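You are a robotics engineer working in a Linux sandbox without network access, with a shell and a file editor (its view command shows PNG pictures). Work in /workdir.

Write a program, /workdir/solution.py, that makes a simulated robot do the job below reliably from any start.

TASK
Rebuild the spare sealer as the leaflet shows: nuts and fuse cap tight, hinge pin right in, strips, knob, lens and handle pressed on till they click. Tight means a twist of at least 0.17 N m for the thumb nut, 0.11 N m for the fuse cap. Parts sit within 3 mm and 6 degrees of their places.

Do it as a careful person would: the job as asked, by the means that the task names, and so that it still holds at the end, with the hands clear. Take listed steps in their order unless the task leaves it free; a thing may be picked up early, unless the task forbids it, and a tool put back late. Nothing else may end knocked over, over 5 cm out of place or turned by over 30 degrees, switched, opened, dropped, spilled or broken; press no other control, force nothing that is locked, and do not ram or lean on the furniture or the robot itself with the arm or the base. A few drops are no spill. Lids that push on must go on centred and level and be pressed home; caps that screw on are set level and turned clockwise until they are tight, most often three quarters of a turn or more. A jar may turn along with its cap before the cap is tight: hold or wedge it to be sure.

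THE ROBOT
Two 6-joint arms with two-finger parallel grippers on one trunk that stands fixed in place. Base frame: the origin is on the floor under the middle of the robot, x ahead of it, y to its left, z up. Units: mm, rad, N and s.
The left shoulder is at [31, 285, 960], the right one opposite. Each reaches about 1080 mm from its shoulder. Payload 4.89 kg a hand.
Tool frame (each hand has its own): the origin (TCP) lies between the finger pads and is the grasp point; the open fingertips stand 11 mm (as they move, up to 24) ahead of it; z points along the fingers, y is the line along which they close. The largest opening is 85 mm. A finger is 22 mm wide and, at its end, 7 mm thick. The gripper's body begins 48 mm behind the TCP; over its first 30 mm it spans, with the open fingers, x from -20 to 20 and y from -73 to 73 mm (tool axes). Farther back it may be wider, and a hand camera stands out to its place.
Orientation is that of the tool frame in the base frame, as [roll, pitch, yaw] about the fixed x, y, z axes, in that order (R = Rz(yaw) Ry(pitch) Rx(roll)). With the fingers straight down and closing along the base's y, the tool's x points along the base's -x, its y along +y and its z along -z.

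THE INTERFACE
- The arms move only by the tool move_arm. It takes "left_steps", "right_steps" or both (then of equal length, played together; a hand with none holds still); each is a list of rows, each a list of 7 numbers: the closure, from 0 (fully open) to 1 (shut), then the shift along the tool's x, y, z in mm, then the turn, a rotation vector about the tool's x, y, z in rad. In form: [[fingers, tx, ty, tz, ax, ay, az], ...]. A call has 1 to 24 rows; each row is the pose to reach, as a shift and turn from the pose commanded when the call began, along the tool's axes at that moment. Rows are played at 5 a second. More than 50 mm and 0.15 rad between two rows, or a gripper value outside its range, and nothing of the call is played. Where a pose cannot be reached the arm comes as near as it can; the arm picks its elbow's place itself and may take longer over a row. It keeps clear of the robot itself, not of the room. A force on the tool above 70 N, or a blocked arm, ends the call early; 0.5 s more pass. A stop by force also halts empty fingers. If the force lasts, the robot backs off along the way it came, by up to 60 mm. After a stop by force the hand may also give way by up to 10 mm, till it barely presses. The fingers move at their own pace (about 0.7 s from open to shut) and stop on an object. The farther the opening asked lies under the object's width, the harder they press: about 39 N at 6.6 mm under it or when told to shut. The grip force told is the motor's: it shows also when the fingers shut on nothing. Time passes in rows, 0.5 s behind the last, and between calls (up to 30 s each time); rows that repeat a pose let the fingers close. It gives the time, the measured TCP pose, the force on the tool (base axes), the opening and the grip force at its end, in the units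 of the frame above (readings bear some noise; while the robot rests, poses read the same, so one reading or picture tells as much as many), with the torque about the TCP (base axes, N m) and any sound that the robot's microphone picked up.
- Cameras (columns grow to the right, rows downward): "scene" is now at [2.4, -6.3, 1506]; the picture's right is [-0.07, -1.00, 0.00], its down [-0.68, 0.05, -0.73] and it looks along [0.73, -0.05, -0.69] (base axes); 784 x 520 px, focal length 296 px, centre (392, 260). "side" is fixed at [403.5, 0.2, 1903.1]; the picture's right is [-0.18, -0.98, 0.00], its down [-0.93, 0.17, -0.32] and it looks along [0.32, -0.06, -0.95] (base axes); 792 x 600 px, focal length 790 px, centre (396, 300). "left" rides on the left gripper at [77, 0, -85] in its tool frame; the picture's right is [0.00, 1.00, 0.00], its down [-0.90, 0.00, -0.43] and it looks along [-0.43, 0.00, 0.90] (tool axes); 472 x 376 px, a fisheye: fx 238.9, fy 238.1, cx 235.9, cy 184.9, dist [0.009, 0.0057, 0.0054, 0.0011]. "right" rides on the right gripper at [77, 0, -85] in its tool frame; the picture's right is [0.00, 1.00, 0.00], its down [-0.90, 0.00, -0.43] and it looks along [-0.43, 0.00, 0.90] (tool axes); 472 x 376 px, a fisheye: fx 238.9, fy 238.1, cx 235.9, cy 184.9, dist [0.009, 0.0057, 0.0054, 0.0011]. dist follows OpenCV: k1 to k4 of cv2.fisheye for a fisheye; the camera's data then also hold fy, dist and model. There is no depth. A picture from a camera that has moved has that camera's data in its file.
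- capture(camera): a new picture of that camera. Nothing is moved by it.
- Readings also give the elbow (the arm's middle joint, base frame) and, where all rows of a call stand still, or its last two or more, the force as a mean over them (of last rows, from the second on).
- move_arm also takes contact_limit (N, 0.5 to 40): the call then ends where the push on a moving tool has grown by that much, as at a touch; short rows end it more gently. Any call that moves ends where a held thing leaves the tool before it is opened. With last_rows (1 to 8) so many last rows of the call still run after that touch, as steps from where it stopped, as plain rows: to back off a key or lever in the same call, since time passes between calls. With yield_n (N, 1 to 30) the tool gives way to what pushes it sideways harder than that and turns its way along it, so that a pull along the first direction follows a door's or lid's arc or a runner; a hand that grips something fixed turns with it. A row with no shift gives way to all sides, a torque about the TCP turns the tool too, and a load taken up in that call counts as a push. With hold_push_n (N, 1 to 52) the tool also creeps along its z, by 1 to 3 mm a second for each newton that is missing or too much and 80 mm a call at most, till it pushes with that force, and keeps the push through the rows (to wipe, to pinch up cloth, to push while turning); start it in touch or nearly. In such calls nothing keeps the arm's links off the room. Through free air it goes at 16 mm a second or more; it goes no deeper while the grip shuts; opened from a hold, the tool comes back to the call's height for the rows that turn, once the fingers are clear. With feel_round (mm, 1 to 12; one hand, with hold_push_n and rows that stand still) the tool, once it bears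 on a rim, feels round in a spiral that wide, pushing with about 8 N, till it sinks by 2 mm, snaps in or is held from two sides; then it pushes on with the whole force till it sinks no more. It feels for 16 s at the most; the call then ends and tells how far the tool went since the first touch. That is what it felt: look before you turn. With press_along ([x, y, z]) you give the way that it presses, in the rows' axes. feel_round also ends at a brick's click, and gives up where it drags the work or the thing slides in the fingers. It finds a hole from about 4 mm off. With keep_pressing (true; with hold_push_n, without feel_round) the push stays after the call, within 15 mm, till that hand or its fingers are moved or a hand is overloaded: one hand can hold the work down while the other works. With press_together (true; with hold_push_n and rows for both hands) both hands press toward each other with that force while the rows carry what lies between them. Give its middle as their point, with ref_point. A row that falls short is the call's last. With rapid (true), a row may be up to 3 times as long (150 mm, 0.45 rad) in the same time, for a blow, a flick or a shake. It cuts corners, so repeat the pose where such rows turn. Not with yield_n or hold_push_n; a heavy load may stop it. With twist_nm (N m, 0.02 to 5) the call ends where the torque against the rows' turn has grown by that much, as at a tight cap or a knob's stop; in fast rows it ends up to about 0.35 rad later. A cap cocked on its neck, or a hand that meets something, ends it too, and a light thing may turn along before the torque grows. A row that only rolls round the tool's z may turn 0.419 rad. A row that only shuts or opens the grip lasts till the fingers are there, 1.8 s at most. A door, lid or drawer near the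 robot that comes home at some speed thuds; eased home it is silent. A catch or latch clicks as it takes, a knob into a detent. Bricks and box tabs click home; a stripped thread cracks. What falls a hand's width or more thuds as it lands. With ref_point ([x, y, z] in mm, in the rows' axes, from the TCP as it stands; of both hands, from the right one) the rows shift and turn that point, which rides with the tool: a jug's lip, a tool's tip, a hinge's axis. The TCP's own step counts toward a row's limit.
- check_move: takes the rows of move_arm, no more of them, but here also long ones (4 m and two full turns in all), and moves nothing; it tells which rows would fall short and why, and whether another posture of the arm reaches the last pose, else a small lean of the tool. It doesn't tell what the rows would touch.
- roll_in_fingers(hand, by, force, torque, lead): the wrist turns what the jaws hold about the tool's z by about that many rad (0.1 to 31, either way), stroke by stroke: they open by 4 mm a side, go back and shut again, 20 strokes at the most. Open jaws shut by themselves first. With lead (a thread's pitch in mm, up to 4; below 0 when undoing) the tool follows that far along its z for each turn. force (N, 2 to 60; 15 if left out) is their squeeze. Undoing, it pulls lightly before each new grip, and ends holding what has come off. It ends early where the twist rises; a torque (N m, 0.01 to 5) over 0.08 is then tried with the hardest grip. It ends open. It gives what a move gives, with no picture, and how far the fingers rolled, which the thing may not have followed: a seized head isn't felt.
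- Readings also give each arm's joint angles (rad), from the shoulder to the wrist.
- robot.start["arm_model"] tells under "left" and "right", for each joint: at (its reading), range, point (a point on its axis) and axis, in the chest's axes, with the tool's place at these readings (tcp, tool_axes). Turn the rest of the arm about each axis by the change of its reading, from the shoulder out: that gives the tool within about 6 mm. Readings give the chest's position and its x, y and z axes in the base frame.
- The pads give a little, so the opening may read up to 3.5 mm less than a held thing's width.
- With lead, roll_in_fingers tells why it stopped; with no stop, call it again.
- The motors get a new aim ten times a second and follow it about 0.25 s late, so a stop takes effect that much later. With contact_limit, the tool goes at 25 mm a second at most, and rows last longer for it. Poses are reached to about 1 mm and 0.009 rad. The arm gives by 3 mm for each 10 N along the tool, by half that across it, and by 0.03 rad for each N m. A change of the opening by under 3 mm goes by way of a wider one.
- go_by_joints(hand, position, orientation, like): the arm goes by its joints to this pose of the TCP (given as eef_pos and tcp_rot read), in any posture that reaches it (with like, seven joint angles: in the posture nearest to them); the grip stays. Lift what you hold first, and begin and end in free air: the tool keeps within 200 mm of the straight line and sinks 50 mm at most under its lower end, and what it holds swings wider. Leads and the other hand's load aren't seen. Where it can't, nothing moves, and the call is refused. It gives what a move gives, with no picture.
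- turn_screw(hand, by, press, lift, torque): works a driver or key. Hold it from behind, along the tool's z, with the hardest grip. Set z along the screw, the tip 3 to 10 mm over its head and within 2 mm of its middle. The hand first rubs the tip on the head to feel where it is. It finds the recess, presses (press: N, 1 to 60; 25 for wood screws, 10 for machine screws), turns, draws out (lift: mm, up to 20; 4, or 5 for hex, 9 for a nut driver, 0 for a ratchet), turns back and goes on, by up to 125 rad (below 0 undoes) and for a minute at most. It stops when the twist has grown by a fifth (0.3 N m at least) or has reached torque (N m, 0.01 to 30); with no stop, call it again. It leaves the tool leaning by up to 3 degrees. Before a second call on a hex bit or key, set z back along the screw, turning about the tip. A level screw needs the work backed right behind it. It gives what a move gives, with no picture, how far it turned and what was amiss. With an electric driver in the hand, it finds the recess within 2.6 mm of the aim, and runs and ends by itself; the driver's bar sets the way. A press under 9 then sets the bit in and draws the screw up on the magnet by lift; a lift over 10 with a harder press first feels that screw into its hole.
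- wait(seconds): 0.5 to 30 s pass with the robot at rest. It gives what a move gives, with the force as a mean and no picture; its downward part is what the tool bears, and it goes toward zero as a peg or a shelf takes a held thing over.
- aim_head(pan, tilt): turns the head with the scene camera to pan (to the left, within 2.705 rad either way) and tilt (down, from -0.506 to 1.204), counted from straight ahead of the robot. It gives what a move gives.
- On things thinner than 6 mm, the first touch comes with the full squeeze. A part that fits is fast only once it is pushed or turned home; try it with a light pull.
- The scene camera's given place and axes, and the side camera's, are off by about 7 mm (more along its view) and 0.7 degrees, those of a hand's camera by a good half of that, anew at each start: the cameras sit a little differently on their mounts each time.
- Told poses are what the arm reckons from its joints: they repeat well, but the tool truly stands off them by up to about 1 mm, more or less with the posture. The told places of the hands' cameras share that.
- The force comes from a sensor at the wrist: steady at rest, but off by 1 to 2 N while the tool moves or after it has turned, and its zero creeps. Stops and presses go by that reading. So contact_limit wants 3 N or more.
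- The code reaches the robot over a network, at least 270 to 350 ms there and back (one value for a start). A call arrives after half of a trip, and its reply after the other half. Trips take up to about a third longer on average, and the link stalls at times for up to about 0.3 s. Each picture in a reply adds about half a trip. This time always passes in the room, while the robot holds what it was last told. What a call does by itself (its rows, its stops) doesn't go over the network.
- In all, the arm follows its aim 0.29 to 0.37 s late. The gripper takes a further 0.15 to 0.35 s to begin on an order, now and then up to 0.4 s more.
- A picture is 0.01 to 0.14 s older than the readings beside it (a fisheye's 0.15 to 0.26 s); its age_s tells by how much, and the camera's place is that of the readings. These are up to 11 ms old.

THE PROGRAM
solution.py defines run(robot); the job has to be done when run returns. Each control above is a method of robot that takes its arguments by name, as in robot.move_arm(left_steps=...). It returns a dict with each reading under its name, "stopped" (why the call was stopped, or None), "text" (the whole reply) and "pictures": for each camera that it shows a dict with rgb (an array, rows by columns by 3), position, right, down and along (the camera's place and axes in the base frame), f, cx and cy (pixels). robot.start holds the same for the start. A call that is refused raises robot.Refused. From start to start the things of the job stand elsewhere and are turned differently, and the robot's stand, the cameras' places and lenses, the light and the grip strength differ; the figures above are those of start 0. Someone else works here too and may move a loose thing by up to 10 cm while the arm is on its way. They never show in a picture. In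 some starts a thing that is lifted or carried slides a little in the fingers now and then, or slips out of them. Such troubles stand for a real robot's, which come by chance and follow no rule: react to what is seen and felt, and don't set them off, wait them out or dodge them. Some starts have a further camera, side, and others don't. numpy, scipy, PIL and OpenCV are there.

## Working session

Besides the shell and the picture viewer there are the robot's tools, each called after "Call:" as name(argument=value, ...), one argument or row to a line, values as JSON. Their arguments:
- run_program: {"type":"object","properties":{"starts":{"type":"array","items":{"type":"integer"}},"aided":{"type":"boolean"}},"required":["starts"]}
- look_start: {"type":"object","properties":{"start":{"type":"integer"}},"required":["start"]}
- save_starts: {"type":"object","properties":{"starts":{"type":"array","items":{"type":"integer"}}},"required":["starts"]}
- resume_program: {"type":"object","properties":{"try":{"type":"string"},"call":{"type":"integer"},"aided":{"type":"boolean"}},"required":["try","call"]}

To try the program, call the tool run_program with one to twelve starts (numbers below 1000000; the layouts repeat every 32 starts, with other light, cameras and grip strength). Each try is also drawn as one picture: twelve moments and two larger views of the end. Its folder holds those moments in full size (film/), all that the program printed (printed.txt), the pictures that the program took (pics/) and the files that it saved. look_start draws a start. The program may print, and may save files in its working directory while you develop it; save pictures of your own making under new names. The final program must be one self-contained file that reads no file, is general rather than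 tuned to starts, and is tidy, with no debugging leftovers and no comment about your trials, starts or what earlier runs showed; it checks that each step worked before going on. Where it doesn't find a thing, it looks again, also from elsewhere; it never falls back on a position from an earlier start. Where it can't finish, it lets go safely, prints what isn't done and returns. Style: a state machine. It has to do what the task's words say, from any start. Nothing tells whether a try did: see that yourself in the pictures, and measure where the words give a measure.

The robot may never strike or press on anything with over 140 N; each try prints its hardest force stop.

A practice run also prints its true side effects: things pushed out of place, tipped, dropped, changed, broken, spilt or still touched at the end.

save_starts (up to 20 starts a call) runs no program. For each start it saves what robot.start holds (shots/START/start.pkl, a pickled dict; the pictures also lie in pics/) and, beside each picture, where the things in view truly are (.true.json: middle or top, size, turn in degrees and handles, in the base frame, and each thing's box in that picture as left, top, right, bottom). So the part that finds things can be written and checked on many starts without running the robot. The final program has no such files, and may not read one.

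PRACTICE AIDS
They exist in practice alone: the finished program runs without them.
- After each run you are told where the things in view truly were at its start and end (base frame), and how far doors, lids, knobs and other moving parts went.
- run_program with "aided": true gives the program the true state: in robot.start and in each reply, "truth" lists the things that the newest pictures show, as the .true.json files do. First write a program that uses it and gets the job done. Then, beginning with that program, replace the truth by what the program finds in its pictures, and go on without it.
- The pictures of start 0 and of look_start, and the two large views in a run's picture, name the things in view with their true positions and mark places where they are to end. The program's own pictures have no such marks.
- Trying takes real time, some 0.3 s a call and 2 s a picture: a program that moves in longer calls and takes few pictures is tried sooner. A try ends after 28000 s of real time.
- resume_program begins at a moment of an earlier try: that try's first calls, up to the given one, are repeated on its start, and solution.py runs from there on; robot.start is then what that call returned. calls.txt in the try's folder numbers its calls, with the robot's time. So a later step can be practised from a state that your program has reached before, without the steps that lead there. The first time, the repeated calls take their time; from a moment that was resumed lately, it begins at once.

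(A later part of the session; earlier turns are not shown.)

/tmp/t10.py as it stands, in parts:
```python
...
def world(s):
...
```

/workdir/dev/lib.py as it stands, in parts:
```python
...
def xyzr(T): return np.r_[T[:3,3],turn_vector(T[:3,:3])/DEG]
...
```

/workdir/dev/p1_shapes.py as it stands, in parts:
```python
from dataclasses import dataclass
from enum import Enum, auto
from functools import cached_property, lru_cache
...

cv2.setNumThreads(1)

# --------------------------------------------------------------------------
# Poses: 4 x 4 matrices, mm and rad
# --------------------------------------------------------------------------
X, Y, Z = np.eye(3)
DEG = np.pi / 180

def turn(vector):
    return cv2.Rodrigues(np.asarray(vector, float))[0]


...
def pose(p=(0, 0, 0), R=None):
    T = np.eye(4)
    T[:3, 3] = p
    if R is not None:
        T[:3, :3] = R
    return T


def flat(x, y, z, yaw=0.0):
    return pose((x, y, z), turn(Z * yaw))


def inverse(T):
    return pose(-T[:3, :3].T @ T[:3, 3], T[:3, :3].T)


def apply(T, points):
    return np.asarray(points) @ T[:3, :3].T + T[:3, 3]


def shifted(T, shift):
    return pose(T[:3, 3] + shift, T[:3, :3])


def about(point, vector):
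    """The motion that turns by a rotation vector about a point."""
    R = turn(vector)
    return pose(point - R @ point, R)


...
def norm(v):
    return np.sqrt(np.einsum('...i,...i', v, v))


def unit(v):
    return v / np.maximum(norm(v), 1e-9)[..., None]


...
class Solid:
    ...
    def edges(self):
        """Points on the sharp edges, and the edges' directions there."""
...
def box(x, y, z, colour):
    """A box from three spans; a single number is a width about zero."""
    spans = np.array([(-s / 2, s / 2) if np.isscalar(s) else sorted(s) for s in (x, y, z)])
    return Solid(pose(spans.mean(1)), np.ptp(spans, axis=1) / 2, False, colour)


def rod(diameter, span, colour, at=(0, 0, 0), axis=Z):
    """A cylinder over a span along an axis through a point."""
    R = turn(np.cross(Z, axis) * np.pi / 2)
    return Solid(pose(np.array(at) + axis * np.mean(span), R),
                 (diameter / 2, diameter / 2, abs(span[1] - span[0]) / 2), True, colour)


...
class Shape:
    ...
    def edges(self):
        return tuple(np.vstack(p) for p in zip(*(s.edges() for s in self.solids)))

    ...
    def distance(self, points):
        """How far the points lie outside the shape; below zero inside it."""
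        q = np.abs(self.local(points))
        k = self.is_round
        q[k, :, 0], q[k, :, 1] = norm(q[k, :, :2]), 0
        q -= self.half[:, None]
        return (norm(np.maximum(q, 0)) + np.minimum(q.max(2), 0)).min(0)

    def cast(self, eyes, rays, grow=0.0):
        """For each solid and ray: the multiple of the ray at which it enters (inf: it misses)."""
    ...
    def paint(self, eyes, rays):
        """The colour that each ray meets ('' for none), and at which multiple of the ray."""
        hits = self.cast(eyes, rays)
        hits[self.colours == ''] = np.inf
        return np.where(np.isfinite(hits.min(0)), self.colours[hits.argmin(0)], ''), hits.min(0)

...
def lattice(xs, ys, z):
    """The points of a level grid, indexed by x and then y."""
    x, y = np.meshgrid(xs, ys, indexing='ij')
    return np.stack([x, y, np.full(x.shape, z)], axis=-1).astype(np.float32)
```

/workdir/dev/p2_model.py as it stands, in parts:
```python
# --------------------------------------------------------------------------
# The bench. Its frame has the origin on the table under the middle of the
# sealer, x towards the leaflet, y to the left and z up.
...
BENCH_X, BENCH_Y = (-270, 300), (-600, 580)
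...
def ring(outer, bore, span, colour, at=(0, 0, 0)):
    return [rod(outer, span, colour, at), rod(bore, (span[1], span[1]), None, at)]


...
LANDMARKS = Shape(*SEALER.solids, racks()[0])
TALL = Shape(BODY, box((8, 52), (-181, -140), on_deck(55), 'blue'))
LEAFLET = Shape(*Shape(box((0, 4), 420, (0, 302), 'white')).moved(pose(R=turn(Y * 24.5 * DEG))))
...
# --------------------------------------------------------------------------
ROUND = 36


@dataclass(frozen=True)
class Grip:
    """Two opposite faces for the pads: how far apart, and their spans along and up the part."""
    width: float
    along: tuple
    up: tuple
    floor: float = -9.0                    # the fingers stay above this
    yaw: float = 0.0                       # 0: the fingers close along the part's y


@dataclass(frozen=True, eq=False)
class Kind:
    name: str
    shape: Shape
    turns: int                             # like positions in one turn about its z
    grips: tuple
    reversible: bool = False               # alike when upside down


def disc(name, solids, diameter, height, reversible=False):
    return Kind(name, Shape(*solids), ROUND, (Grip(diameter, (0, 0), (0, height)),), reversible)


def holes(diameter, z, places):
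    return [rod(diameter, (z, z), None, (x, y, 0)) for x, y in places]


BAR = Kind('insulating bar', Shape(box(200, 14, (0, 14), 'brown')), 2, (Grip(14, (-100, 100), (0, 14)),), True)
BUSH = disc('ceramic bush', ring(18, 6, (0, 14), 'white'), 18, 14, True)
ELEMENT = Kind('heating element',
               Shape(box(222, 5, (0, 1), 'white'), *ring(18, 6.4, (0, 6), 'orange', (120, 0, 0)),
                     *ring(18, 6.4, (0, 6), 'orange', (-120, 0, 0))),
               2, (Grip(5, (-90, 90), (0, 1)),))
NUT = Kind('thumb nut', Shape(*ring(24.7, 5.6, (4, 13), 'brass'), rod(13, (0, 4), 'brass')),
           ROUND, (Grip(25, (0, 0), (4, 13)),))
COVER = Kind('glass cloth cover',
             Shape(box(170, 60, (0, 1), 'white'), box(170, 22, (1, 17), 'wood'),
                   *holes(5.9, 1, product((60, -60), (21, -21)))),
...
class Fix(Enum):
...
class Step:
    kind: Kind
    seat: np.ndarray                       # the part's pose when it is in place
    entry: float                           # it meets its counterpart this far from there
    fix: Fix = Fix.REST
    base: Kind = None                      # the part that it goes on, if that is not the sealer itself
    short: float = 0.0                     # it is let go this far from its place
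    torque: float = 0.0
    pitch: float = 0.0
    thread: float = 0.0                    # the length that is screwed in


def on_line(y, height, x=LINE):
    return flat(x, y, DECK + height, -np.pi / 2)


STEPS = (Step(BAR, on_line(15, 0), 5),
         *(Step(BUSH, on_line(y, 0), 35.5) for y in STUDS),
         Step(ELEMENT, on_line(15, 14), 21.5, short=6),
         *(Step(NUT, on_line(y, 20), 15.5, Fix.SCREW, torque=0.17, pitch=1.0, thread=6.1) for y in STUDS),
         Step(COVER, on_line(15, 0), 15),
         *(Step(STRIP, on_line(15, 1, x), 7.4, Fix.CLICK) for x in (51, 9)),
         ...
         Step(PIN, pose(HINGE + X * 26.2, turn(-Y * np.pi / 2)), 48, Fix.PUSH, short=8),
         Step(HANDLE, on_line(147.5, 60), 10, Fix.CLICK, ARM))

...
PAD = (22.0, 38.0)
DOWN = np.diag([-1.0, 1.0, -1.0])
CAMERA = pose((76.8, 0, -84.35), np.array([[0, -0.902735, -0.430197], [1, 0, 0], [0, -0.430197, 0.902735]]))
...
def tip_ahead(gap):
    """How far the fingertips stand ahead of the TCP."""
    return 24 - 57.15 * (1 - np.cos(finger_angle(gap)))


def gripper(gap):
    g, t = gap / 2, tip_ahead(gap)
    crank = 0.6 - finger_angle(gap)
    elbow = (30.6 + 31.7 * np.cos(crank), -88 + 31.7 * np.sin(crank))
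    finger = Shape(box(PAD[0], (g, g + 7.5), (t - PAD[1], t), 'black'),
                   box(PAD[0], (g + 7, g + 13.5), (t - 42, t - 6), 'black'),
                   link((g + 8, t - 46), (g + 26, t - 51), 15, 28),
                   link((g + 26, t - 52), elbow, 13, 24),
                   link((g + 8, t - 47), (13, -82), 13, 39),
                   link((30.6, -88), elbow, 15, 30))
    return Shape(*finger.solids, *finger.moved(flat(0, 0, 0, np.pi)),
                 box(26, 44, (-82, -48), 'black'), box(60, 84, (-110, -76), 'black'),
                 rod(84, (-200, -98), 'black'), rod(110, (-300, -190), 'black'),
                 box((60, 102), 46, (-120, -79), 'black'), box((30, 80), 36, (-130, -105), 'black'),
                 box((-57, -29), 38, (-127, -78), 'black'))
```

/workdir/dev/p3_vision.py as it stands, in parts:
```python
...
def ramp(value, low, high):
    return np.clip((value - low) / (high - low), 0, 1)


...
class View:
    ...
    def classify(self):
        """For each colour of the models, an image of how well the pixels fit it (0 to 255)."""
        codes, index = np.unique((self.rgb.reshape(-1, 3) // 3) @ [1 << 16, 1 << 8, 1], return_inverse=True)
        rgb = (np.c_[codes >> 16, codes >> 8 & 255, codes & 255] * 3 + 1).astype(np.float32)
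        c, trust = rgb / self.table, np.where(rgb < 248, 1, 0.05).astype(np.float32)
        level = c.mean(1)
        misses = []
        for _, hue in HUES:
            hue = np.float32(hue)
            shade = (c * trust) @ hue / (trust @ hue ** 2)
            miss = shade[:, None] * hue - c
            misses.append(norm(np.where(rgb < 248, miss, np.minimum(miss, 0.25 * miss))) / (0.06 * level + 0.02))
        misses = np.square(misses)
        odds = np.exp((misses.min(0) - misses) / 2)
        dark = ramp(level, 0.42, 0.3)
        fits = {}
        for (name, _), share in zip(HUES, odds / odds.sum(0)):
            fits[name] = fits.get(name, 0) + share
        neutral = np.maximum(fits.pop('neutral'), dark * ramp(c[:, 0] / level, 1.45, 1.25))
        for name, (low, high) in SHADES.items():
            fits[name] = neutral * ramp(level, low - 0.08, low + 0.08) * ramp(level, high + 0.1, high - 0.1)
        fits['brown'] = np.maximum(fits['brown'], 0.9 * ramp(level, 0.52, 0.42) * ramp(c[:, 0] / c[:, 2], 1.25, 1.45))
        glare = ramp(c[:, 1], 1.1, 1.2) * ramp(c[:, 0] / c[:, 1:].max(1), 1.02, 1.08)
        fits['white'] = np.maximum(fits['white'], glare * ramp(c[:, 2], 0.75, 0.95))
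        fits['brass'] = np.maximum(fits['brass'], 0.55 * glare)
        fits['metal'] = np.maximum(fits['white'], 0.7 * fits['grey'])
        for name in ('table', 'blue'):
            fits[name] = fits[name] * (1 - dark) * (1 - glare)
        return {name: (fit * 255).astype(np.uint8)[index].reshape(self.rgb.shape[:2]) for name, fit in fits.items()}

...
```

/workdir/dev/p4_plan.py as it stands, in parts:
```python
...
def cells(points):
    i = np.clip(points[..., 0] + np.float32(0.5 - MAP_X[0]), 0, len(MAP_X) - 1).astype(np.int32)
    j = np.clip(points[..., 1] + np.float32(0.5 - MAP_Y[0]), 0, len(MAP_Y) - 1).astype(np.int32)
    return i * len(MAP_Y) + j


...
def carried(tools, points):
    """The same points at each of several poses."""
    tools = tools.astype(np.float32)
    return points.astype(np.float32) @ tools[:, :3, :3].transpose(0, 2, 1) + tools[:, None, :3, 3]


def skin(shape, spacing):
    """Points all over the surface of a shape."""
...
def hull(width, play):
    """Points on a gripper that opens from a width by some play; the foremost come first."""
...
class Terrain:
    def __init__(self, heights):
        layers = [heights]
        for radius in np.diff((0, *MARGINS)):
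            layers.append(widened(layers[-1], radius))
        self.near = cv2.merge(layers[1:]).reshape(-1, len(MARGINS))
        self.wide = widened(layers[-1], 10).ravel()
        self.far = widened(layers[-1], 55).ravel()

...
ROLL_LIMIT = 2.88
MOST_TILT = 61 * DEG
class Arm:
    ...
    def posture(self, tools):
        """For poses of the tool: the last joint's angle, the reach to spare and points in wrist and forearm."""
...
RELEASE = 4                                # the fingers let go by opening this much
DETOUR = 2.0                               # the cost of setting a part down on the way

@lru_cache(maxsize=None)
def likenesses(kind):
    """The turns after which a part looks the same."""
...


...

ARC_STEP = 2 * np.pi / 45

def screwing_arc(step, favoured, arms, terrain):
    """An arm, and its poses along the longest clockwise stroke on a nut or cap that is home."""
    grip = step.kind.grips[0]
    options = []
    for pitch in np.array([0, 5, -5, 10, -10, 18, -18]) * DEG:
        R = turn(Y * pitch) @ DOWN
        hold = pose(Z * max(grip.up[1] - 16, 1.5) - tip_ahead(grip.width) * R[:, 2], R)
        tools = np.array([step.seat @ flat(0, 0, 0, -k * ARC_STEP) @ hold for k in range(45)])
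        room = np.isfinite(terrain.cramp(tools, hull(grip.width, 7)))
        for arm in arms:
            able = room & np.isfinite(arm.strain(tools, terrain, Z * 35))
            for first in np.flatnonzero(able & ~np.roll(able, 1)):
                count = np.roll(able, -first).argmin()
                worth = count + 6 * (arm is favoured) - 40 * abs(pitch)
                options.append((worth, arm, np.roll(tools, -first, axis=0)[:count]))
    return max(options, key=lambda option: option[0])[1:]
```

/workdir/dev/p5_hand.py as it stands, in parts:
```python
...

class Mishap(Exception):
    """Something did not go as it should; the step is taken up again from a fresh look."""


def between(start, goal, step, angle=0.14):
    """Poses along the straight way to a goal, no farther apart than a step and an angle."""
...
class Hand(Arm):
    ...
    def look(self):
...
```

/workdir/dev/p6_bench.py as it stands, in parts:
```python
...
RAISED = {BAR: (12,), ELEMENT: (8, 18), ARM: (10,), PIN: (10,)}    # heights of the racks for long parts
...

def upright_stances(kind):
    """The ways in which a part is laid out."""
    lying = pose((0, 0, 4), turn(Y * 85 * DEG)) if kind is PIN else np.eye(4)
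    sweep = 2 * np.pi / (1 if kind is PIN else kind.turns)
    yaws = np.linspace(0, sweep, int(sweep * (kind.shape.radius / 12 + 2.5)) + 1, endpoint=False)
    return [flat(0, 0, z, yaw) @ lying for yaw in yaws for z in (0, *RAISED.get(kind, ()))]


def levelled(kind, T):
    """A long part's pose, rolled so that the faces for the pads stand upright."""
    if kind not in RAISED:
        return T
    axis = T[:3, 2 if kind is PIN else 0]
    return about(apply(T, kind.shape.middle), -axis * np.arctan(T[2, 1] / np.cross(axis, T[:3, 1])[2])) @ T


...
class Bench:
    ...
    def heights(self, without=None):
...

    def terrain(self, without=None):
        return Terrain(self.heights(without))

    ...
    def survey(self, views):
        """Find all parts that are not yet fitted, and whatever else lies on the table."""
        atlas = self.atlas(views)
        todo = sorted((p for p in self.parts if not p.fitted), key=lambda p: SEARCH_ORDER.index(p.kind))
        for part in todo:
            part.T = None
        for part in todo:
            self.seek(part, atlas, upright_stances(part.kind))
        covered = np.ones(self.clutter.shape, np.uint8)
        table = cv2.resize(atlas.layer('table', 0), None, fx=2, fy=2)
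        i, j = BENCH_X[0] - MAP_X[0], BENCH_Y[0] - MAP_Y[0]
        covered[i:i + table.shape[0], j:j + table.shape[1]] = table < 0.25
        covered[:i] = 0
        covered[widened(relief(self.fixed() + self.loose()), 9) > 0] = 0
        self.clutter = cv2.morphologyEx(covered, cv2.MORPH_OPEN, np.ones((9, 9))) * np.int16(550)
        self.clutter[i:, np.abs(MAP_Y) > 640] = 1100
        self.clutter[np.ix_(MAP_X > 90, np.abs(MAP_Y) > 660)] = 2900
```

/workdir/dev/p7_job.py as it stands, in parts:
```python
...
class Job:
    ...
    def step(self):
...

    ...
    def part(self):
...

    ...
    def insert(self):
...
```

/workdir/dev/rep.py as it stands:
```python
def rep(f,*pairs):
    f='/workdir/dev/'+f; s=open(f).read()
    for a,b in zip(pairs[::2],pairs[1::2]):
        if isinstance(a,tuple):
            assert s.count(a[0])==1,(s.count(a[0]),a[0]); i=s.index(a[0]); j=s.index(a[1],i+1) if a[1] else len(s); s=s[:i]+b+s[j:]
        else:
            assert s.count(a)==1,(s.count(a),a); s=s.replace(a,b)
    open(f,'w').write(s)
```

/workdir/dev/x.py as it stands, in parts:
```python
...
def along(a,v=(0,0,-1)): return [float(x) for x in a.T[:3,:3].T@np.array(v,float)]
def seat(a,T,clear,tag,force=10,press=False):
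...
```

View /workdir/v/a.png

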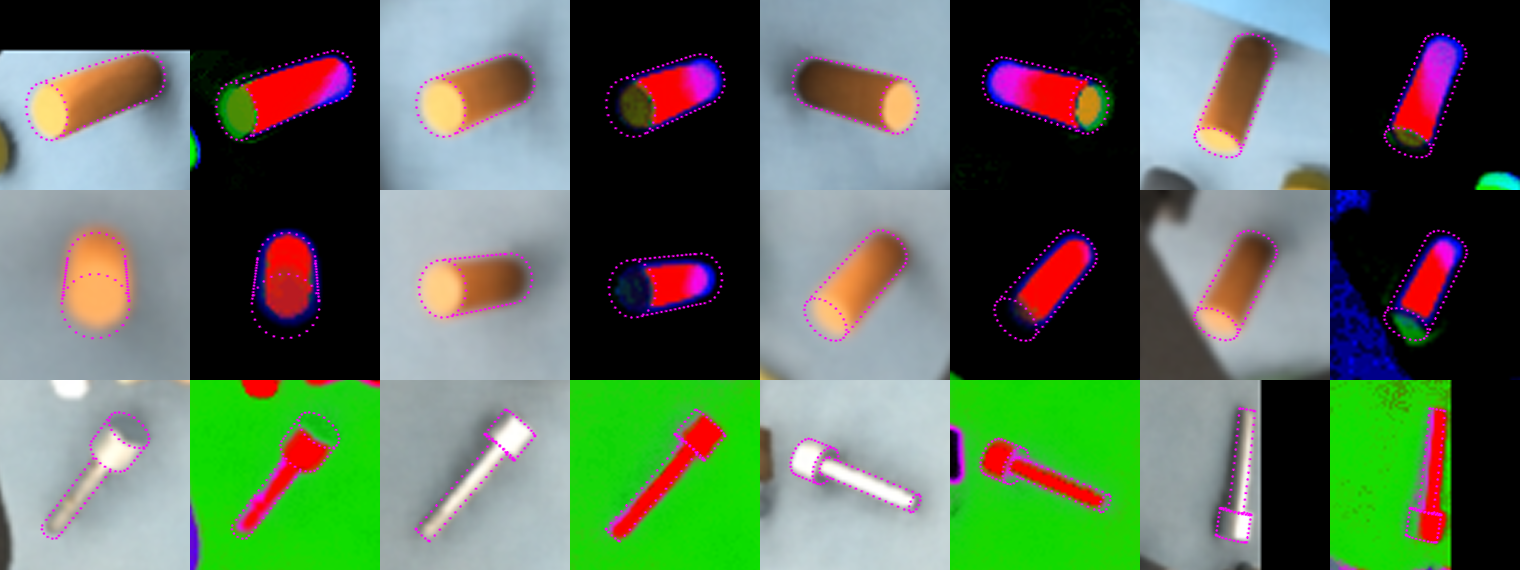

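```bash
cd /workdir/dev && mkdir -p bak1 && cp p*.py e_debug.py bak1/ && python3 - <<'E'
from rep import rep
rep('p1_shapes.py','from dataclasses import dataclass\n','from copy import copy\nfrom dataclasses import dataclass\n')
rep('p2_model.py',('ROUND = 36','# --------------------------------------------------------------------------\n# The leaflet'),'''ROUND = 36
ON_SIDE, ON_END, OVERTURNED = X * np.pi / 2, Y * np.pi / 2, X * np.pi


@dataclass(frozen=True, eq=False)
class Grip:
    """Two opposite faces for the pads. In its own frame they are a width apart in y, and span x and z."""
    width: float
    along: tuple
    up: tuple
    place: tuple = (0, 0, 0)
    turned: tuple = (0, 0, 0)
    pitch: float = 180                     # the fingers may slant this many degrees along the faces


@dataclass(frozen=True, eq=False)
class Kind:
    name: str
    shape: Shape
    turns: int                             # like positions in one turn about its z
    grips: tuple                           # it is fitted with the first; the others serve to shift it
    rests: tuple = ()                      # the ways it may lie, other than upright


def disc(name, solids, diameter, height, reversible=False, foot=0):
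    face = (-0.45 * diameter, 0.45 * diameter)
    grips = Grip(diameter, (0, 0), (foot, height)), Grip(height, face, face, Z * height / 2, ON_SIDE, 0)
    return Kind(name, Shape(*solids), ROUND, grips, (ON_END,) if reversible else (ON_END, OVERTURNED))


def holes(diameter, z, places=((0, 0),)):
    return [rod(diameter, (z, z), None, (x, y, 0)) for x, y in places]


BAR = Kind('insulating bar', Shape(box(200, 14, (0, 14), 'brown')), 2, (Grip(14, (-100, 100), (0, 14), pitch=60),))
BUSH = disc('ceramic bush', ring(18, 6, (0, 14), 'white') + holes(6, 0), 18, 14, True)
ELEMENT = Kind('heating element',
               Shape(box(222, 5, (0, 1), 'white'), *ring(18, 6.4, (0, 6), 'orange', (120, 0, 0)),
                     *ring(18, 6.4, (0, 6), 'orange', (-120, 0, 0))),
               2, (Grip(5, (-90, 90), (0, 1), pitch=60),
                   *(Grip(18, (0, 0), (1, 6), X * 120, Z * a * DEG, 15) for a in (0, 45, 90, 135))),
               (OVERTURNED,))
NUT = disc('thumb nut', [*ring(24.7, 5.6, (4, 13), 'brass'), rod(13, (0, 4), 'brass')], 25, 13, foot=4)
COVER = Kind('glass cloth cover',
             Shape(box(170, 60, (0, 1), 'white'), box(170, 22, (1, 17), 'wood'),
                   *holes(5.9, 1, product((60, -60), (21, -21)))),
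             2, (Grip(22, (-85, 85), (1, 17), pitch=60),))
STRIP = Kind('clamp strip',
             Shape(box(160, 14, (0, 7.5), 'black'), box(60, 5, (7.5, 27), 'black'),
                   *holes(5.3, 7.5, ((60, 0), (-60, 0)))),
             2, (Grip(5, (-30, 30), (7.5, 27), pitch=60), Grip(7.5, (-80, 80), (-7, 7), Z * 3.75, ON_SIDE, 45)),
             (X * 103 * DEG,))
BUFFER = disc('rubber buffer', [rod(16, (0, 42), 'rubber')], 16, 42, True)
FUSE = disc('cartridge fuse', [rod(10, (9.2, 28.8), 'white'), rod(10, (0, 9.2), 'metal'), rod(10, (28.8, 38), 'metal')],
            10, 38, True)
TIMER = Kind('timer module',
             Shape(box(32, 44, (0, 25.4), 'white'), box((-21, -16), 27.6, (14, 24.6), 'red'),
                   rod(4.7, (25.4, 35), 'white')),
             1, (Grip(44, (-16, 16), (0, 26)), Grip(37, (-13, 13), (14, 24.6), X * -2.5, Z * np.pi / 2)),
             (ON_SIDE, -ON_SIDE, ON_END, -Y * 110 * DEG, -ON_END))
LENS = disc('lens', [rod(18, (0, 13), 'red')], 18, 12)
CAP = disc('fuse cap', [rod(27, (0, 26.2), 'grey'), rod(24.6, (26.2, 28), 'grey')], 28, 27)
KNOB = disc('timer knob', [rod(22.4, (0, 15.5), 'black'), rod(19.8, (15.5, 17.5), 'black'),
                           rod(12.2, (17.5, 18), 'white')], 23, 17)
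ARM = Kind('spare sealer arm',
           Shape(box((-183.5, 153.5), 30, (24, 42), 'blue'), box((153.5, 183.5), 30, (4, 42), 'blue'),
                 box((-86, 73), 12, (0, 24), 'wood'),
                 *[rod(5.7, (42, 52), 'white', (x, 0, 0)) for x in (-163, -113)],
                 *[rod(8.4, (y, y), None, (168.5, 0, 22), Y) for y in (15, -15)]),
           1, (Grip(30, (-45, 65), (24, 42), pitch=60),
               *(Grip(18, (-45, 65), (6, 15), Z * 33, s * ON_SIDE, 30) for s in (1, -1))),
           (ON_SIDE, -ON_SIDE))
PIN = Kind('hinge pin', Shape(rod(7.6, (0, 48), 'metal'), rod(16, (48, 61), 'metal')),
           ROUND, (Grip(16, (0, 0), (48, 61)), Grip(8, (0, 0), (15, 45))), (Y * 85 * DEG, OVERTURNED))
HANDLE = Kind('handle', Shape(box(82.6, 38.7, (0, 21), 'black')),
              2, (Grip(40, (-41, 41), (0, 21), pitch=60), Grip(21, (-41, 41), (-19, 19), Z * 10.5, ON_SIDE, 45),
                  Grip(40, (-41, 41), (0, 21), Z * 21, OVERTURNED, 45)),
              (ON_SIDE, OVERTURNED))


def stances(kind, rests, count=None):
    """A part's poses on level ground when it lies in one of these ways, turned all round."""
    found = []
    for rest in rests:
        T = pose(R=turn(rest))
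        T[2, 3] = -apply(T, kind.shape.edges[0])[:, 2].min()
        sweep = 2 * np.pi / (kind.turns if abs(T[2, 2]) > 0.99 else 1)
        n = int(sweep * (count / (2 * np.pi) if count else kind.shape.radius / 12 + 2.5)) + 1
        found += [flat(0, 0, 0, yaw) @ T for yaw in np.linspace(0, sweep, n, endpoint=False)]
    return found


def usual_rest(kind):
    return kind.rests[0] if kind is PIN else np.zeros(3)


''',
'Step(ELEMENT, on_line(15, 14), 21.5, short=6)','Step(ELEMENT, on_line(15, 14), 21.5, short=6)',
"short: float = 0.0                     # it is let go this far from its place","short: float = 0.0                     # the fingers may have to let go this far from its place",
'on_line(147.5, 60)','on_line(146, 60)',
'(g + 7, g + 13.5)','(g + 7, g + 14.5)')
rep('p3_vision.py',"        fits['metal'] =","""        burnt = ramp(rgb[:, 0], 240, 250) * (fits['orange'] + fits['wood'] + fits['brass'])
        fits['rubber'] = np.clip(np.maximum(fits['orange'], 0.8 * np.maximum(burnt, fits['brown'])), 0, 1)
        fits['metal'] =""")
rep('p4_plan.py',('@lru_cache(maxsize=None)\ndef holds','ARC_STEP ='),'''def holds_on(kind, grip, side, pitch):
    """Tool poses in a part's frame with the pads on a grip's faces, and their costs."""
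    length, height = np.ptp(grip.along), np.ptp(grip.up)
    face = lattice(np.arange(grip.along[0], grip.along[1] + 1), np.arange(*grip.up, 0.5) + 0.25, 0)
    face = face.reshape(-1, 3)[:, [0, 2, 1]]
    enough = 2 * min(height, 13) * min(length + 1, PAD[0])
    R = turn(Y * pitch) @ turn(Z * side) @ DOWN
    top = Z * np.clip(np.mean(grip.up) + 30 * np.cos(pitch), *grip.up)
    if length > 50:
        places = [(top + X * x, abs(x) * kind.shape.radius / 3000) for x in range(-90, 91, 10)
                  if grip.along[0] <= x <= grip.along[1]]
    else:
        places = [(top + R[:, 0] * a, abs(a) / 5) for a in np.array([0, 4, -4, 7, -7]) * (1 + length / 30)]
    for (place, cost), depth in product(places, (2.5, 4, 5.5, 7, 8.5, 10, 11.5, 13.5, 16, 19, 22)):
        tip = place + depth * R[:, 2]
        q = (face - tip) @ R
        touch = np.sum((np.abs(q[:, 0]) < PAD[0] / 2 - 0.5) & (q[:, 2] < 0) & (q[:, 2] > -PAD[1])) / enough
        if touch > 0.48:
            G = pose(grip.place, turn(grip.turned)) @ pose(tip - tip_ahead(grip.width) * R[:, 2], R)
            yield G, cost + 5 * (1 - min(touch, 1)) ** 2 + 0.3 / touch


@lru_cache(maxsize=None)
def holds(kind):
    """The ways to hold a part: tool poses in its frame, widths, costs and whether it can be fitted so."""
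    found = []
    for grip in kind.grips:
        main = grip is kind.grips[0]
        points = hull(grip.width + 8, 0)
        tips = points[points[:, 2] > points[0, 2] - 0.1]
        behind = points[(points[:, 2] < -45) & (points[:, 2] > -135) & (np.abs(points[:, 1]) < 25)]
        pitches = [a * DEG for a in np.arange(-180, 180, 7.5) if abs(a) <= grip.pitch]
        for side, pitch in product((0,) if main and kind.turns > 1 else (0, np.pi), pitches):
            for G, cost in holds_on(kind, grip, side, pitch):
                if kind.shape.distance(apply(G, tips)).min() > 1.4 and kind.shape.distance(apply(G, behind)).min() > 6:
                    found.append((G, grip.width, cost + 1.5 * (not main), main))
    return tuple(np.array(column) for column in zip(*found))


class Site:
    """A pose of a part, with each arm's best tool pose and its cost for each way of holding it there."""

    def __init__(self, kind, T, arms, terrain, play=12, retreat=Z * 50, leans=(0,), aloft=False):
        G, width, own_cost, main = holds(kind)
        self.kind, self.T, self.play, self.aloft = kind, T, play, aloft
        self.turns = np.vstack([about(Z * (kind.grips[0].up[1] - 5), X * a * DEG) @ likenesses(kind) for a in leans])
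        poses = T @ self.turns
        up = poses[:, 2, :3] @ G[:, :3, :3]
        apt = (-up[..., 2] > np.cos(MOST_TILT)) & (main[:, None] | (self.turns[:, 2, 2] > 0.999))
        if kind.turns == ROUND:
            apt &= np.abs(up[..., 1]) < 0.1
        hold, like = np.nonzero(apt)
        tools = poses[like] @ G[hold]
        strains = [arm.strain(tools, terrain, retreat) for arm in arms]
        able = np.isfinite(strains).any(0)
        cost = own_cost[hold] / 2 + 10 * np.abs(self.turns[like, 1, 2]) + 2 * np.abs(tools[:, 2, 1])
        for w in set(width):
            some = able & (width[hold] == w)
            cost[some] += terrain.cramp(tools[some], hull(w, play))
        eyes = (tools @ CAMERA)[:, :3, 3] + retreat
        cost += 1.5 * (TALL.cast(eyes, apply(T, kind.shape.middle) - eyes).min(0) < 0.9)
        self.cost, self.like = {}, {}
        for arm, strain in zip(arms, strains):
            table = np.full(apt.shape, np.inf)
            table[hold, like] = cost + strain
            self.cost[arm], self.like[arm] = table.min(1), table.argmin(1)

    def only(self, allowed, *arms):
        """The same site with just some of the holds, and of the arms."""
        site = copy(self)
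        site.cost = {arm: np.where(allowed & (arm in arms), cost, np.inf) for arm, cost in self.cost.items()}
        return site

    @property
    def least(self):
        return min(cost.min() for cost in self.cost.values())


class Leg:
    """The best way to carry a part from one site to another in one hold."""

    def __init__(self, source, goal):
        costs = {arm: source.cost[arm] + goal.cost[arm] for arm in source.cost}
        self.hand = min(costs, key=lambda arm: costs[arm].min())
        self.number = number = costs[self.hand].argmin()
        self.cost = costs[self.hand][number]
        self.hold, self.width = (column[number] for column in holds(source.kind)[:2])
        self.turn_at_source, self.turn_at_goal = (site.turns[site.like[self.hand][number]] for site in (source, goal))
        self.source, self.goal = source, goal

    def gripped(self, H):
        """A part's pose in the tool frame once the closing fingers have centred it."""
        pads = H @ self.hold
        H = about(Z * 15, np.cross(pads[:3, 1], Y)) @ H
        return shifted(H, -Y * apply(H @ self.hold, Z * 15)[1])


def total(legs):
    return sum(leg.cost + DETOUR for leg in legs) - DETOUR


def free_spots(kind, rests, terrain, arms, near):
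    """Poses on the bare table, with room around them, that are handy for all of these arms."""
    places = lattice(np.arange(BENCH_X[0] + 55, 140, 20), np.arange(-480, 480, 20), 0).reshape(-1, 3)
    ways, points = stances(kind, rests, 15), skin(kind.shape, 14)
    for T in ways:
        spots = np.array([shifted(T, p - apply(T, kind.shape.middle) * (1, 1, 0)) for p in places])
        covered = carried(spots, points)
        free = (terrain.wide[cells(covered)].max(1) == 0) & (covered[..., 0].min(1) > BENCH_X[0] + 30)
        cost = norm((places - near)[:, :2]) / 8 + terrain.far[cells(places)] / 20 + np.where(free, 0, np.inf)
        cost += sum(np.maximum(norm((places - arm.base)[:, :2]) - 780, 0) for arm in arms)
        for _ in range(14 // len(ways) + 1):
            best = cost.argmin()
            if free[best]:
                yield spots[best]
            cost += 60 * (norm(places - places[best]) < 50)


def hand_overs(kind, arms, terrain):
    """Pairs of sites, low over the board, at which one hand gives a long part and the other takes it."""
    to_bench = inverse(arms[0].bench)
    place = np.array([-170, np.clip(apply(to_bench, X * 650)[1], -350, 350), 110])
    out = unit((place - to_bench[:3, 3]) * (1, 1, 0))
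    G = holds(kind)[0]
    for way, roll in product((out, -out), (45, -45, 135, -135)):
        T = pose(place, np.c_[way, np.cross(Z, way), Z] @ turn(X * roll * DEG)) @ pose(-kind.shape.middle)
        site = Site(kind, T, arms, terrain, 30, aloft=True)
        leftward = (T @ G)[:, :3, 2] @ np.cross(Z, out)
        own = {arm: (np.abs(G[:, 0, 2]) < 0.01) & (leftward * arm.side < 0) for arm in arms}
        for (giver, taker), x in product((arms, arms[::-1]), (-50, -30, 30, 50)):
            offset = np.abs(G[:, 0, 3] - x)
            yield site.only(own[giver] & (offset < 1), giver), site.only(own[taker] & (offset > 39), taker)


def best_way(source, goal, stops, count):
    """The cheapest legs to the goal by way of so many stops at most; a stop is a site to come to and one to leave."""
    stops = [stop for stop in stops if np.isfinite(stop[0].least + stop[1].least)]
    onward = [(goal, [])]

    def best_from(start):
        return min(([Leg(start, site), *legs] for site, legs in onward), key=total)

    for _ in range(count):
        onward = [(goal, [])] + [(arrival, best_from(departure)) for arrival, departure in stops]
    return best_from(source)


def plan(step, T, arms, terrain):
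    """The legs of the best way to bring a part from T to its place; their total is infinite if there is none."""
    kind, way = step.kind, step.seat[:3, 2]
    goal = Site(kind, shifted(step.seat, way * step.short), arms, terrain, RELEASE, way * (step.entry + 10))
    goal = goal.only(holds(kind)[3], *arms)
    leans = (0,) if kind.turns == ROUND else range(-24, 25, 8) if kind in (BAR, STRIP) else (-8, 0, 8)
    tumbled = T[2, 2] < 0.7
    options = []
    for play, penalty in ((12, 0), (7, 1.5), (4, 4)):
        source = Site(kind, T, arms, terrain, play, leans=leans)
        legs = [Leg(source, goal)]
        if total(legs) > max(5, source.least + goal.least + DETOUR):
            ends = [min(arms, key=lambda arm: site.cost[arm].min()) for site in (source, goal)]
            rests = [usual_rest(kind)] + [ON_END] * (tumbled and kind.turns == ROUND and kind is not PIN)
            stops = [(Site(kind, spot, arms, terrain),) * 2 for spot in free_spots(kind, rests, terrain, ends, T[:3, 3])]
            if tumbled and kind.shape.radius > 40:
                stops += hand_overs(kind, arms, terrain)
            legs = best_way(source, goal, stops, 3)
        options.append((total(legs) + penalty, legs))
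        if total(legs) < 6:
            break
    return min(options, key=lambda option: option[0])[1]


def way_down(leg, arms, terrain, near):
    """A leg that sets down the part as it is held."""
    kind = leg.source.kind
    in_hand = leg.goal.only(np.arange(len(holds(kind)[0])) == leg.number, leg.hand)
    spots = free_spots(kind, [usual_rest(kind), *kind.rests[:1]], terrain, [leg.hand], near)
    sites = [Site(kind, spot, arms, terrain, 7) for spot in spots] + [leg.source] * (not leg.source.aloft)
    return min((Leg(in_hand, site) for site in sites), key=lambda way: way.cost)


# --------------------------------------------------------------------------
# Pressing, dragging and turning
# --------------------------------------------------------------------------
def fingertips_on(top):
    """Tool poses that put the shut fingertips on a point from above."""
    tools = []
    for yaw, pitch in product(range(0, 360, 15), range(-35, 36, 5)):
        R = turn(Z * yaw * DEG) @ turn(Y * pitch * DEG) @ DOWN
        for x in (-PAD[0] / 2 * np.sign(R[2, 0]),) if pitch else (0, 8, -8):
            tools.append(pose(top - R @ (x, 0, tip_ahead(0)), R))
    return np.array(tools)


def pressing_pose(step, favoured, arms, terrain):
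    """An arm, and its pose with the shut fingertips on a part that is home."""
    top = apply(step.seat, Z * step.kind.shape.edges[0][:, 2].max())
    if step.fix is Fix.PUSH:
        turns = [turn(X * a * DEG) @ turn(Y * b * DEG) @ turn(Z * c) @ DOWN
                 for a, b, c in product(range(-40, 41, 10), range(-40, 1, 10), (0, np.pi))]
        tools = np.array([pose(top - 4 * Z - R @ (PAD[0] / 2 * np.sign(R[0, 0]), 0, tip_ahead(0)), R) for R in turns])
    else:
        tools = fingertips_on(top)
    cramp = terrain.cramp(tools, hull(0, 0))
    costs = {arm: arm.strain(tools, terrain, 20 * step.seat[:3, 2]) + cramp + (arm is not favoured) for arm in arms}
    arm = min(arms, key=lambda arm: costs[arm].min())
    if np.isinf(costs[arm].min()):
        raise Mishap('there is no room to press it')
    return arm, tools[costs[arm].argmin()]


def dragging(step, T, arms, terrain):
    """An arm, its pose on top of a hemmed-in part and a shift that brings the part to where it can be taken."""
    shape = step.kind.shape
    placed, points = Shape(*shape.moved(T)), apply(T, skin(shape, 4))
    above = apply(T, shape.middle) + Z * 200
    top, bottom = above - Z * placed.paint(above, -Z)[1][0], points[:, 2].min()
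    tools = fingertips_on(top)
    points = points[terrain.heights[cells(points)] < 10 * points[:, 2] + 15]
    tipping = max(0.5 * (top[2] - bottom) - 4, 0)
    options = []
    for way in (turn(Z * a * DEG) @ X for a in range(0, 360, 10 if tipping > 12 else 30)):
        if placed.distance(np.r_[top[:2], bottom + 2] + way * tipping)[0] > 1:
            continue
        costs = {arm: 0 for arm in arms}
        for length in range(0, 160, 5):
            moved = points + way * length
            if np.any(terrain.heights[cells(moved)] > 10 * moved[:, 2] + 15) or moved[:, 0].min() < BENCH_X[0]:
                break
            if length in (0, 15, 35, 60, 100, 150):
                there = pose(way * length) @ tools
                cramp = terrain.cramp(there, hull(0, 0))
                costs = {arm: np.maximum(costs[arm], arm.strain(there, terrain, Z * 50) + cramp) for arm in arms}
                arm = min(arms, key=lambda arm: costs[arm].min())
                if length and np.isfinite(costs[arm].min()):
                    cost = costs[arm].min() / 2 + length / 100 + Site(step.kind, shifted(T, way * length), arms, terrain).least
                    options.append((cost, arm, tools[costs[arm].argmin()], way * length))
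    cost, *drag = min(options, key=lambda option: option[0], default=(np.inf,))
    return drag if np.isfinite(cost) else None


''',
"        layers = [heights]\n","        self.heights = heights.ravel()\n        layers = [heights]\n",
"    return max(options, key=lambda option: option[0])[1:]","    if not options:\n        raise Mishap('there is no room to turn it')\n    return max(options, key=lambda option: option[0])[1:]")
rep('p5_hand.py','''class Mishap(Exception):
    """Something did not go as it should; the step is taken up again from a fresh look."""


''','')
rep('p1_shapes.py','cv2.setNumThreads(1)\n','''cv2.setNumThreads(1)


class Mishap(Exception):
    """Something did not go as it should; the step is taken up again from a fresh look."""

''')
rep('p6_bench.py',('def upright_stances','def levelled'),'''def laid_out(kind):
    """The stances in which a part is set out."""
    return [shifted(T, Z * z) for T in stances(kind, [usual_rest(kind)]) for z in (0, *RAISED.get(kind, ()))]


''','upright_stances(part.kind)','laid_out(part.kind)')
E
cat > /tmp/t15.py <<'E'
import sys; sys.path.insert(0,'/tmp')
from t10 import *
def desc(legs):
    if not np.isfinite(total(legs)): return 'NONE'
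    return '>'.join(f"{l.hand.name[0]}{l.cost:.0f}"+('' if l.width==l.source.kind.grips[0].width else f'w{l.width}')+('' if l.source.play in(12,30) else f'p{l.source.play}')+'^'*l.goal.aloft for l in legs)
def full(st,T,arms,ter):
    legs=plan(st,T,arms,ter); txt=desc(legs)
    if txt=='NONE' or legs[0].source.least>5.5 or legs[0].source.play<7:
        d=dragging(st,T,arms,ter)
        txt+='|drag'+('NONE!!' if d is None else d[0].name[0]+str(d[2][:2].round().astype(int))+desc(plan(st,shifted(T,d[2]),arms,ter)))
    return txt,legs
if __name__=='__main__':
  for s in map(int,sys.argv[1:]):
    b,B=world(s); arms=[Arm(n,B) for n in('left','right')]; t0=time.time(); print(s,int(B[1,3]),end=' ')
    for st,p in zip(STEPS,b.parts):
        if p.T is not None:
            ter=Terrain(b.heights(p)); txt,legs=full(st,p.T,arms,ter)
            if total(legs)>7 or 'drag' in txt: print(p.kind.name.split()[-1]+':'+txt,end=' ')
            if st.fix is Fix.SCREW:
                n=len(screwing_arc(st,legs[-1].hand,arms,ter)[1])
                if n<14: print('arc',n,end=' ')
            if st.fix is Fix.PUSH: pressing_pose(st,None,arms,ter)
        p.T=st.seat
    print(round(time.time()-t0),flush=True)
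E
(python3 /tmp/t15.py $(seq 0 15) > /tmp/o1.txt 2>&1 &  python3 /tmp/t15.py $(seq 16 31) > /tmp/o2.txt 2>&1; wait); cat /tmp/o1.txt /tmp/o2.txt | cut -c1-250
```

```text
0 -110 Traceback (most recent call last):
  File "/tmp/t15.py", line 17, in <module>
    ter=Terrain(b.heights(p)); txt,legs=full(st,p.T,arms,ter)
                                        ~~~~^^^^^^^^^^^^^^^^^
  File "/tmp/t15.py", line 7, in full
    legs=plan(st,T,arms,ter); txt=desc(legs)
  File "/workdir/dev/p4_plan.py", line 353, in plan
    rests = [usual_rest(kind)] + [ON_END] * (tumbled and kind.turns == ROUND and kind is not PIN)
                                 ~~~~~~~~~^~~~~~~~~~~~~~~~~~~~~~~~~~~~~~~~~~~~~~~~~~~~~~~~~~~~~~~
TypeError: can't multiply sequence by non-int of type 'numpy.bool'
16 -110 Traceback (most recent call last):
  File "/tmp/t15.py", line 17, in <module>
    ter=Terrain(b.heights(p)); txt,legs=full(st,p.T,arms,ter)
                                        ~~~~^^^^^^^^^^^^^^^^^
  File "/tmp/t15.py", line 7, in full
    legs=plan(st,T,arms,ter); txt=desc(legs)
  File "/workdir/dev/p4_plan.py", line 353, in plan
    rests = [usual_rest(kind)] + [ON_END] * (tumbled and kind.turns == ROUND and kind is not PIN)
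                                 ~~~~~~~~~^~~~~~~~~~~~~~~~~~~~~~~~~~~~~~~~~~~~~~~~~~~~~~~~~~~~~~~
TypeError: can't multiply sequence by non-int of type 'numpy.bool'
```

```bash
cd /workdir/dev && sed -i 's/tumbled = T\[2, 2\] < 0.7/tumbled = bool(T[2, 2] < 0.7)/' p4_plan.py && (python3 /tmp/t15.py $(seq 0 15) > /tmp/o1.txt 2>&1 &  python3 /tmp/t15.py $(seq 16 31) > /tmp/o2.txt 2>&1; wait); cat /tmp/o1.txt /tmp/o2.txt | cut -c1-250
```

```text
0 -110 14
1 -160 bar:NONE|dragr[  0 100]r6 7
2 -110 6
3 -60 6
4 -60 6
5 -210 6
6 -10 bar:l7 pin:r6w8>r1 7
7 188 6
8 -160 element:NONE|dragNONE!! 8
9 -476 bar:r5p4|dragr[  0 100]r5 strip:r7 7
10 -210 6
11 498 6
12 -9 7
13 497 5
14 -60 bar:l5>r2 7
15 -110 6
16 -110 12
17 -10 6
18 -110 7
19 -60 6
20 -60 6
21 -11 bar:NONE|dragNONE!! strip:NONE|dragl[ 8 13]NONE 8
22 189 6
23 -10 6
24 -10 7
25 -159 6
26 -9 bar:NONE|dragNONE!! element:NONE|dragNONE!! arm:NONE|dragr[-17  98]l3 9
27 -10 5
28 -160 6
29 -110 6
30 -10 6
31 -10 bush:NONE|dragNONE!! 6
```

```bash
cd /workdir/dev && cat > /tmp/t16.py <<'E'
import sys; sys.path.insert(0,'/tmp')
from t15 import *
def upto(s,i):
    b,B=world(s); arms=[Arm(n,B) for n in('left','right')]
    for st,p in list(zip(STEPS,b.parts))[:i]: p.T=st.seat
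    p=b.parts[i]; return b,arms,p,STEPS[i],Terrain(b.heights(p))
def why(tools,pts,ter,arms,ret=Z*50):
    cr=np.isfinite(ter.cramp(tools,pts))
    for a in arms:
        roll,sp,links=a.posture(tools); sp=np.minimum(sp,a.posture(pose(ret)@tools)[1]); lk=(links[...,2]-72>ter.far[cells(links)]/10).all(1); ro=np.abs(roll)<ROLL_LIMIT
        print('  ',a.name,len(tools),'room',cr.sum(),'+roll',(cr&ro).sum(),'+links',(cr&ro&lk).sum(),'best spare',sp[cr&ro].max(initial=-999).round(),sp[cr&ro&lk].max(initial=-999).round())
if __name__=='__main__':
  print(np.unique(holds(ELEMENT)[1],return_counts=True))
  for s,i in((8,3),(26,3),(21,0),(26,0),(31,1),(21,7)):
    b,arms,p,st,ter=upto(s,i); k=p.kind; print(s,k.name,xyzr(p.T),Site(k,p.T,arms,ter,4).least,Site(k,shifted(st.seat,Z*st.short),arms,ter,4,Z*20).least)
    if i==7: why(np.vstack([st.seat@L@holds(k)[0][holds(k)[3]] for L in likenesses(k)]),hull(5,4),ter,arms,Z*17)
    else: why(fingertips_on(p.centre+Z*7),hull(0,0),ter,arms)
    if i==3: print([round(Site(k,T,arms,ter).only(holds(k)[3],*arms).least,1) for T in free_spots(k,[np.zeros(3)],ter,arms,p.T[:3,3])])
E
python3 /tmp/t16.py
```

```text
(array([ 5, 18]), array([2951, 1912]))
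8 heating element [-173.3    20.03    6.      0.      0.    -90.  ] 1.4463087234159384 0.2808073931512564
   left 408 room 292 +roll 272 +links 272 best spare 162.0 162.0
   right 408 room 292 +roll 267 +links 267 best spare 290.0 290.0
[np.float64(inf), np.float64(inf), np.float64(inf), np.float64(inf), np.float64(inf), np.float64(inf), np.float64(inf), np.float64(inf), np.float64(inf), np.float64(inf), np.float64(inf), np.float64(inf), np.float64(inf), np.float64(inf), np.float64(inf), np.float64(inf)]
26 heating element [-183.32    2.32    5.54   -0.04    0.04   91.19] 1.0412923145058035 0.7873874859624822
   left 408 room 403 +roll 370 +links 370 best spare 293.0 293.0
   right 408 room 403 +roll 370 +links 370 best spare 292.0 292.0
[np.float64(inf), np.float64(inf), np.float64(inf), np.float64(inf), np.float64(inf), np.float64(inf), np.float64(inf), np.float64(inf), np.float64(inf), np.float64(inf), np.float64(inf), np.float64(inf), np.float64(inf), np.float64(inf), np.float64(inf), np.float64(inf)]
21 insulating bar [ 84.7  -11.83  -0.03  -0.17   0.17  88.52] inf 0.8808956403401059
   left 408 room 140 +roll 130 +links 130 best spare -15.0 -15.0
   right 408 room 140 +roll 130 +links 130 best spare 5.0 5.0
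26 insulating bar [116.2  -66.01  -0.12   0.06  -0.05  97.48] inf 0.8516460466596965
   left 408 room 319 +roll 301 +links 288 best spare 3.0 3.0
   right 408 room 319 +roll 301 +links 288 best spare 70.0 70.0
31 ceramic bush [ 87.73   1.     0.     0.     0.   179.  ] inf 0.8726585395987888
   left 408 room 160 +roll 156 +links 153 best spare -4.0 -4.0
   right 408 room 160 +roll 156 +links 153 best spare 3.0 3.0
21 clamp strip [ 38.1  343.78   0.     0.     0.     6.73] 0.12791355147357858 inf
   left 1012 room 60 +roll 60 +links 60 best spare 2.0 2.0
   right 1012 room 60 +roll 60 +links 60 best spare -1.0 -1.0
```

```bash
cd /workdir/dev && python3 - <<'E'
from rep import rep
rep('p4_plan.py','touch > 0.48','touch > 0.28',
('    for yaw, pitch in product(range(0, 360, 15)','    return np.array(tools)'),'''    slants = np.array([0, 8, -8, 16, -16, 25, -25, 35, -35]) * DEG
    for yaw, pitch, roll in product(np.arange(0, 360, 22.5) * DEG, slants, slants):
        R = turn(Z * yaw) @ turn(Y * pitch) @ turn(X * roll) @ DOWN
        lowest = -np.sign(R[2].round(3)) * (PAD[0] / 2, 7.5, tip_ahead(0))
        tools += [pose(top - R @ (lowest + X * x), R) for x in ((0,) if pitch else (0, 8, -8))]
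''',
"10 if tipping > 12 else 30","10 if shape.radius > 60 else 30",
'''    ways, points = stances(kind, rests, 15), skin(kind.shape, 14)
''','''    ways, points = stances(kind, rests, 15), skin(kind.shape, 14)
    if kind is ELEMENT:                    # its ribbon can only be taken where it lies hollow
        yield from (T for T in RIBS if terrain.heights[cells(apply(T, points))].max() <= 10 * T[2, 3])
''')
rep('p2_model.py',"TALL = Shape(","RIBS = [flat(x, 0, 18, np.pi / 2) for x in (-140, -148, -132)]\nTALL = Shape(")
E
(python3 /tmp/t15.py 1 6 8 9 14 12 > /tmp/o1.txt 2>&1 &  python3 /tmp/t15.py 21 26 31 > /tmp/o2.txt 2>&1; wait); cat /tmp/o1.txt /tmp/o2.txt | cut -c1-250; cat > /tmp/t17.py <<'E'
import sys; sys.path.insert(0,'/tmp')
from t16 import *
for s in (31,21,9,11,13,7,5):
  print(s,end=' ')
  for i in range(18):
    b,arms,p,st,ter=upto(s,i); k=p.kind; r=[]
    for dx in (0,8):
        arms2=[Arm(a.name,shifted(a.bench,a.bench[:3,0]*dx)) for a in arms]
        r.append(Site(k,shifted(st.seat,st.seat[:3,2]*st.short),arms2,ter,4,st.seat[:3,2]*(st.entry+10)).only(holds(k)[3],*arms2).least)
    if max(r)>1.8: print(f'{i}:{r[0]:.1f}/{r[1]:.1f}',end=' ')
  print()
E
python3 /tmp/t17.py
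```

```text
1 -160 14
6 -10 bar:l7 pin:r6w8>r1 7
8 -160 8
9 -476 strip:r7 7
14 -60 7
12 -9 9
21 -11 bar:NONE|dragr[ 17 -98]r8 21
26 -9 bar:r14p7>r2|dragl[ 26 148]l8 arm:NONE|dragl[-17  98]l3 17
31 -10 bush:NONE|dragr[ 18 -30]r4 9
31 6:2.3/2.4 7:2.3/2.8 
21 6:2.4/2.4 7:2.3/2.8 
9 6:1.8/1.8 
11 6:1.8/1.8 
13 6:1.8/1.8 
7 6:1.9/1.9 
5 6:1.9/1.9 
```

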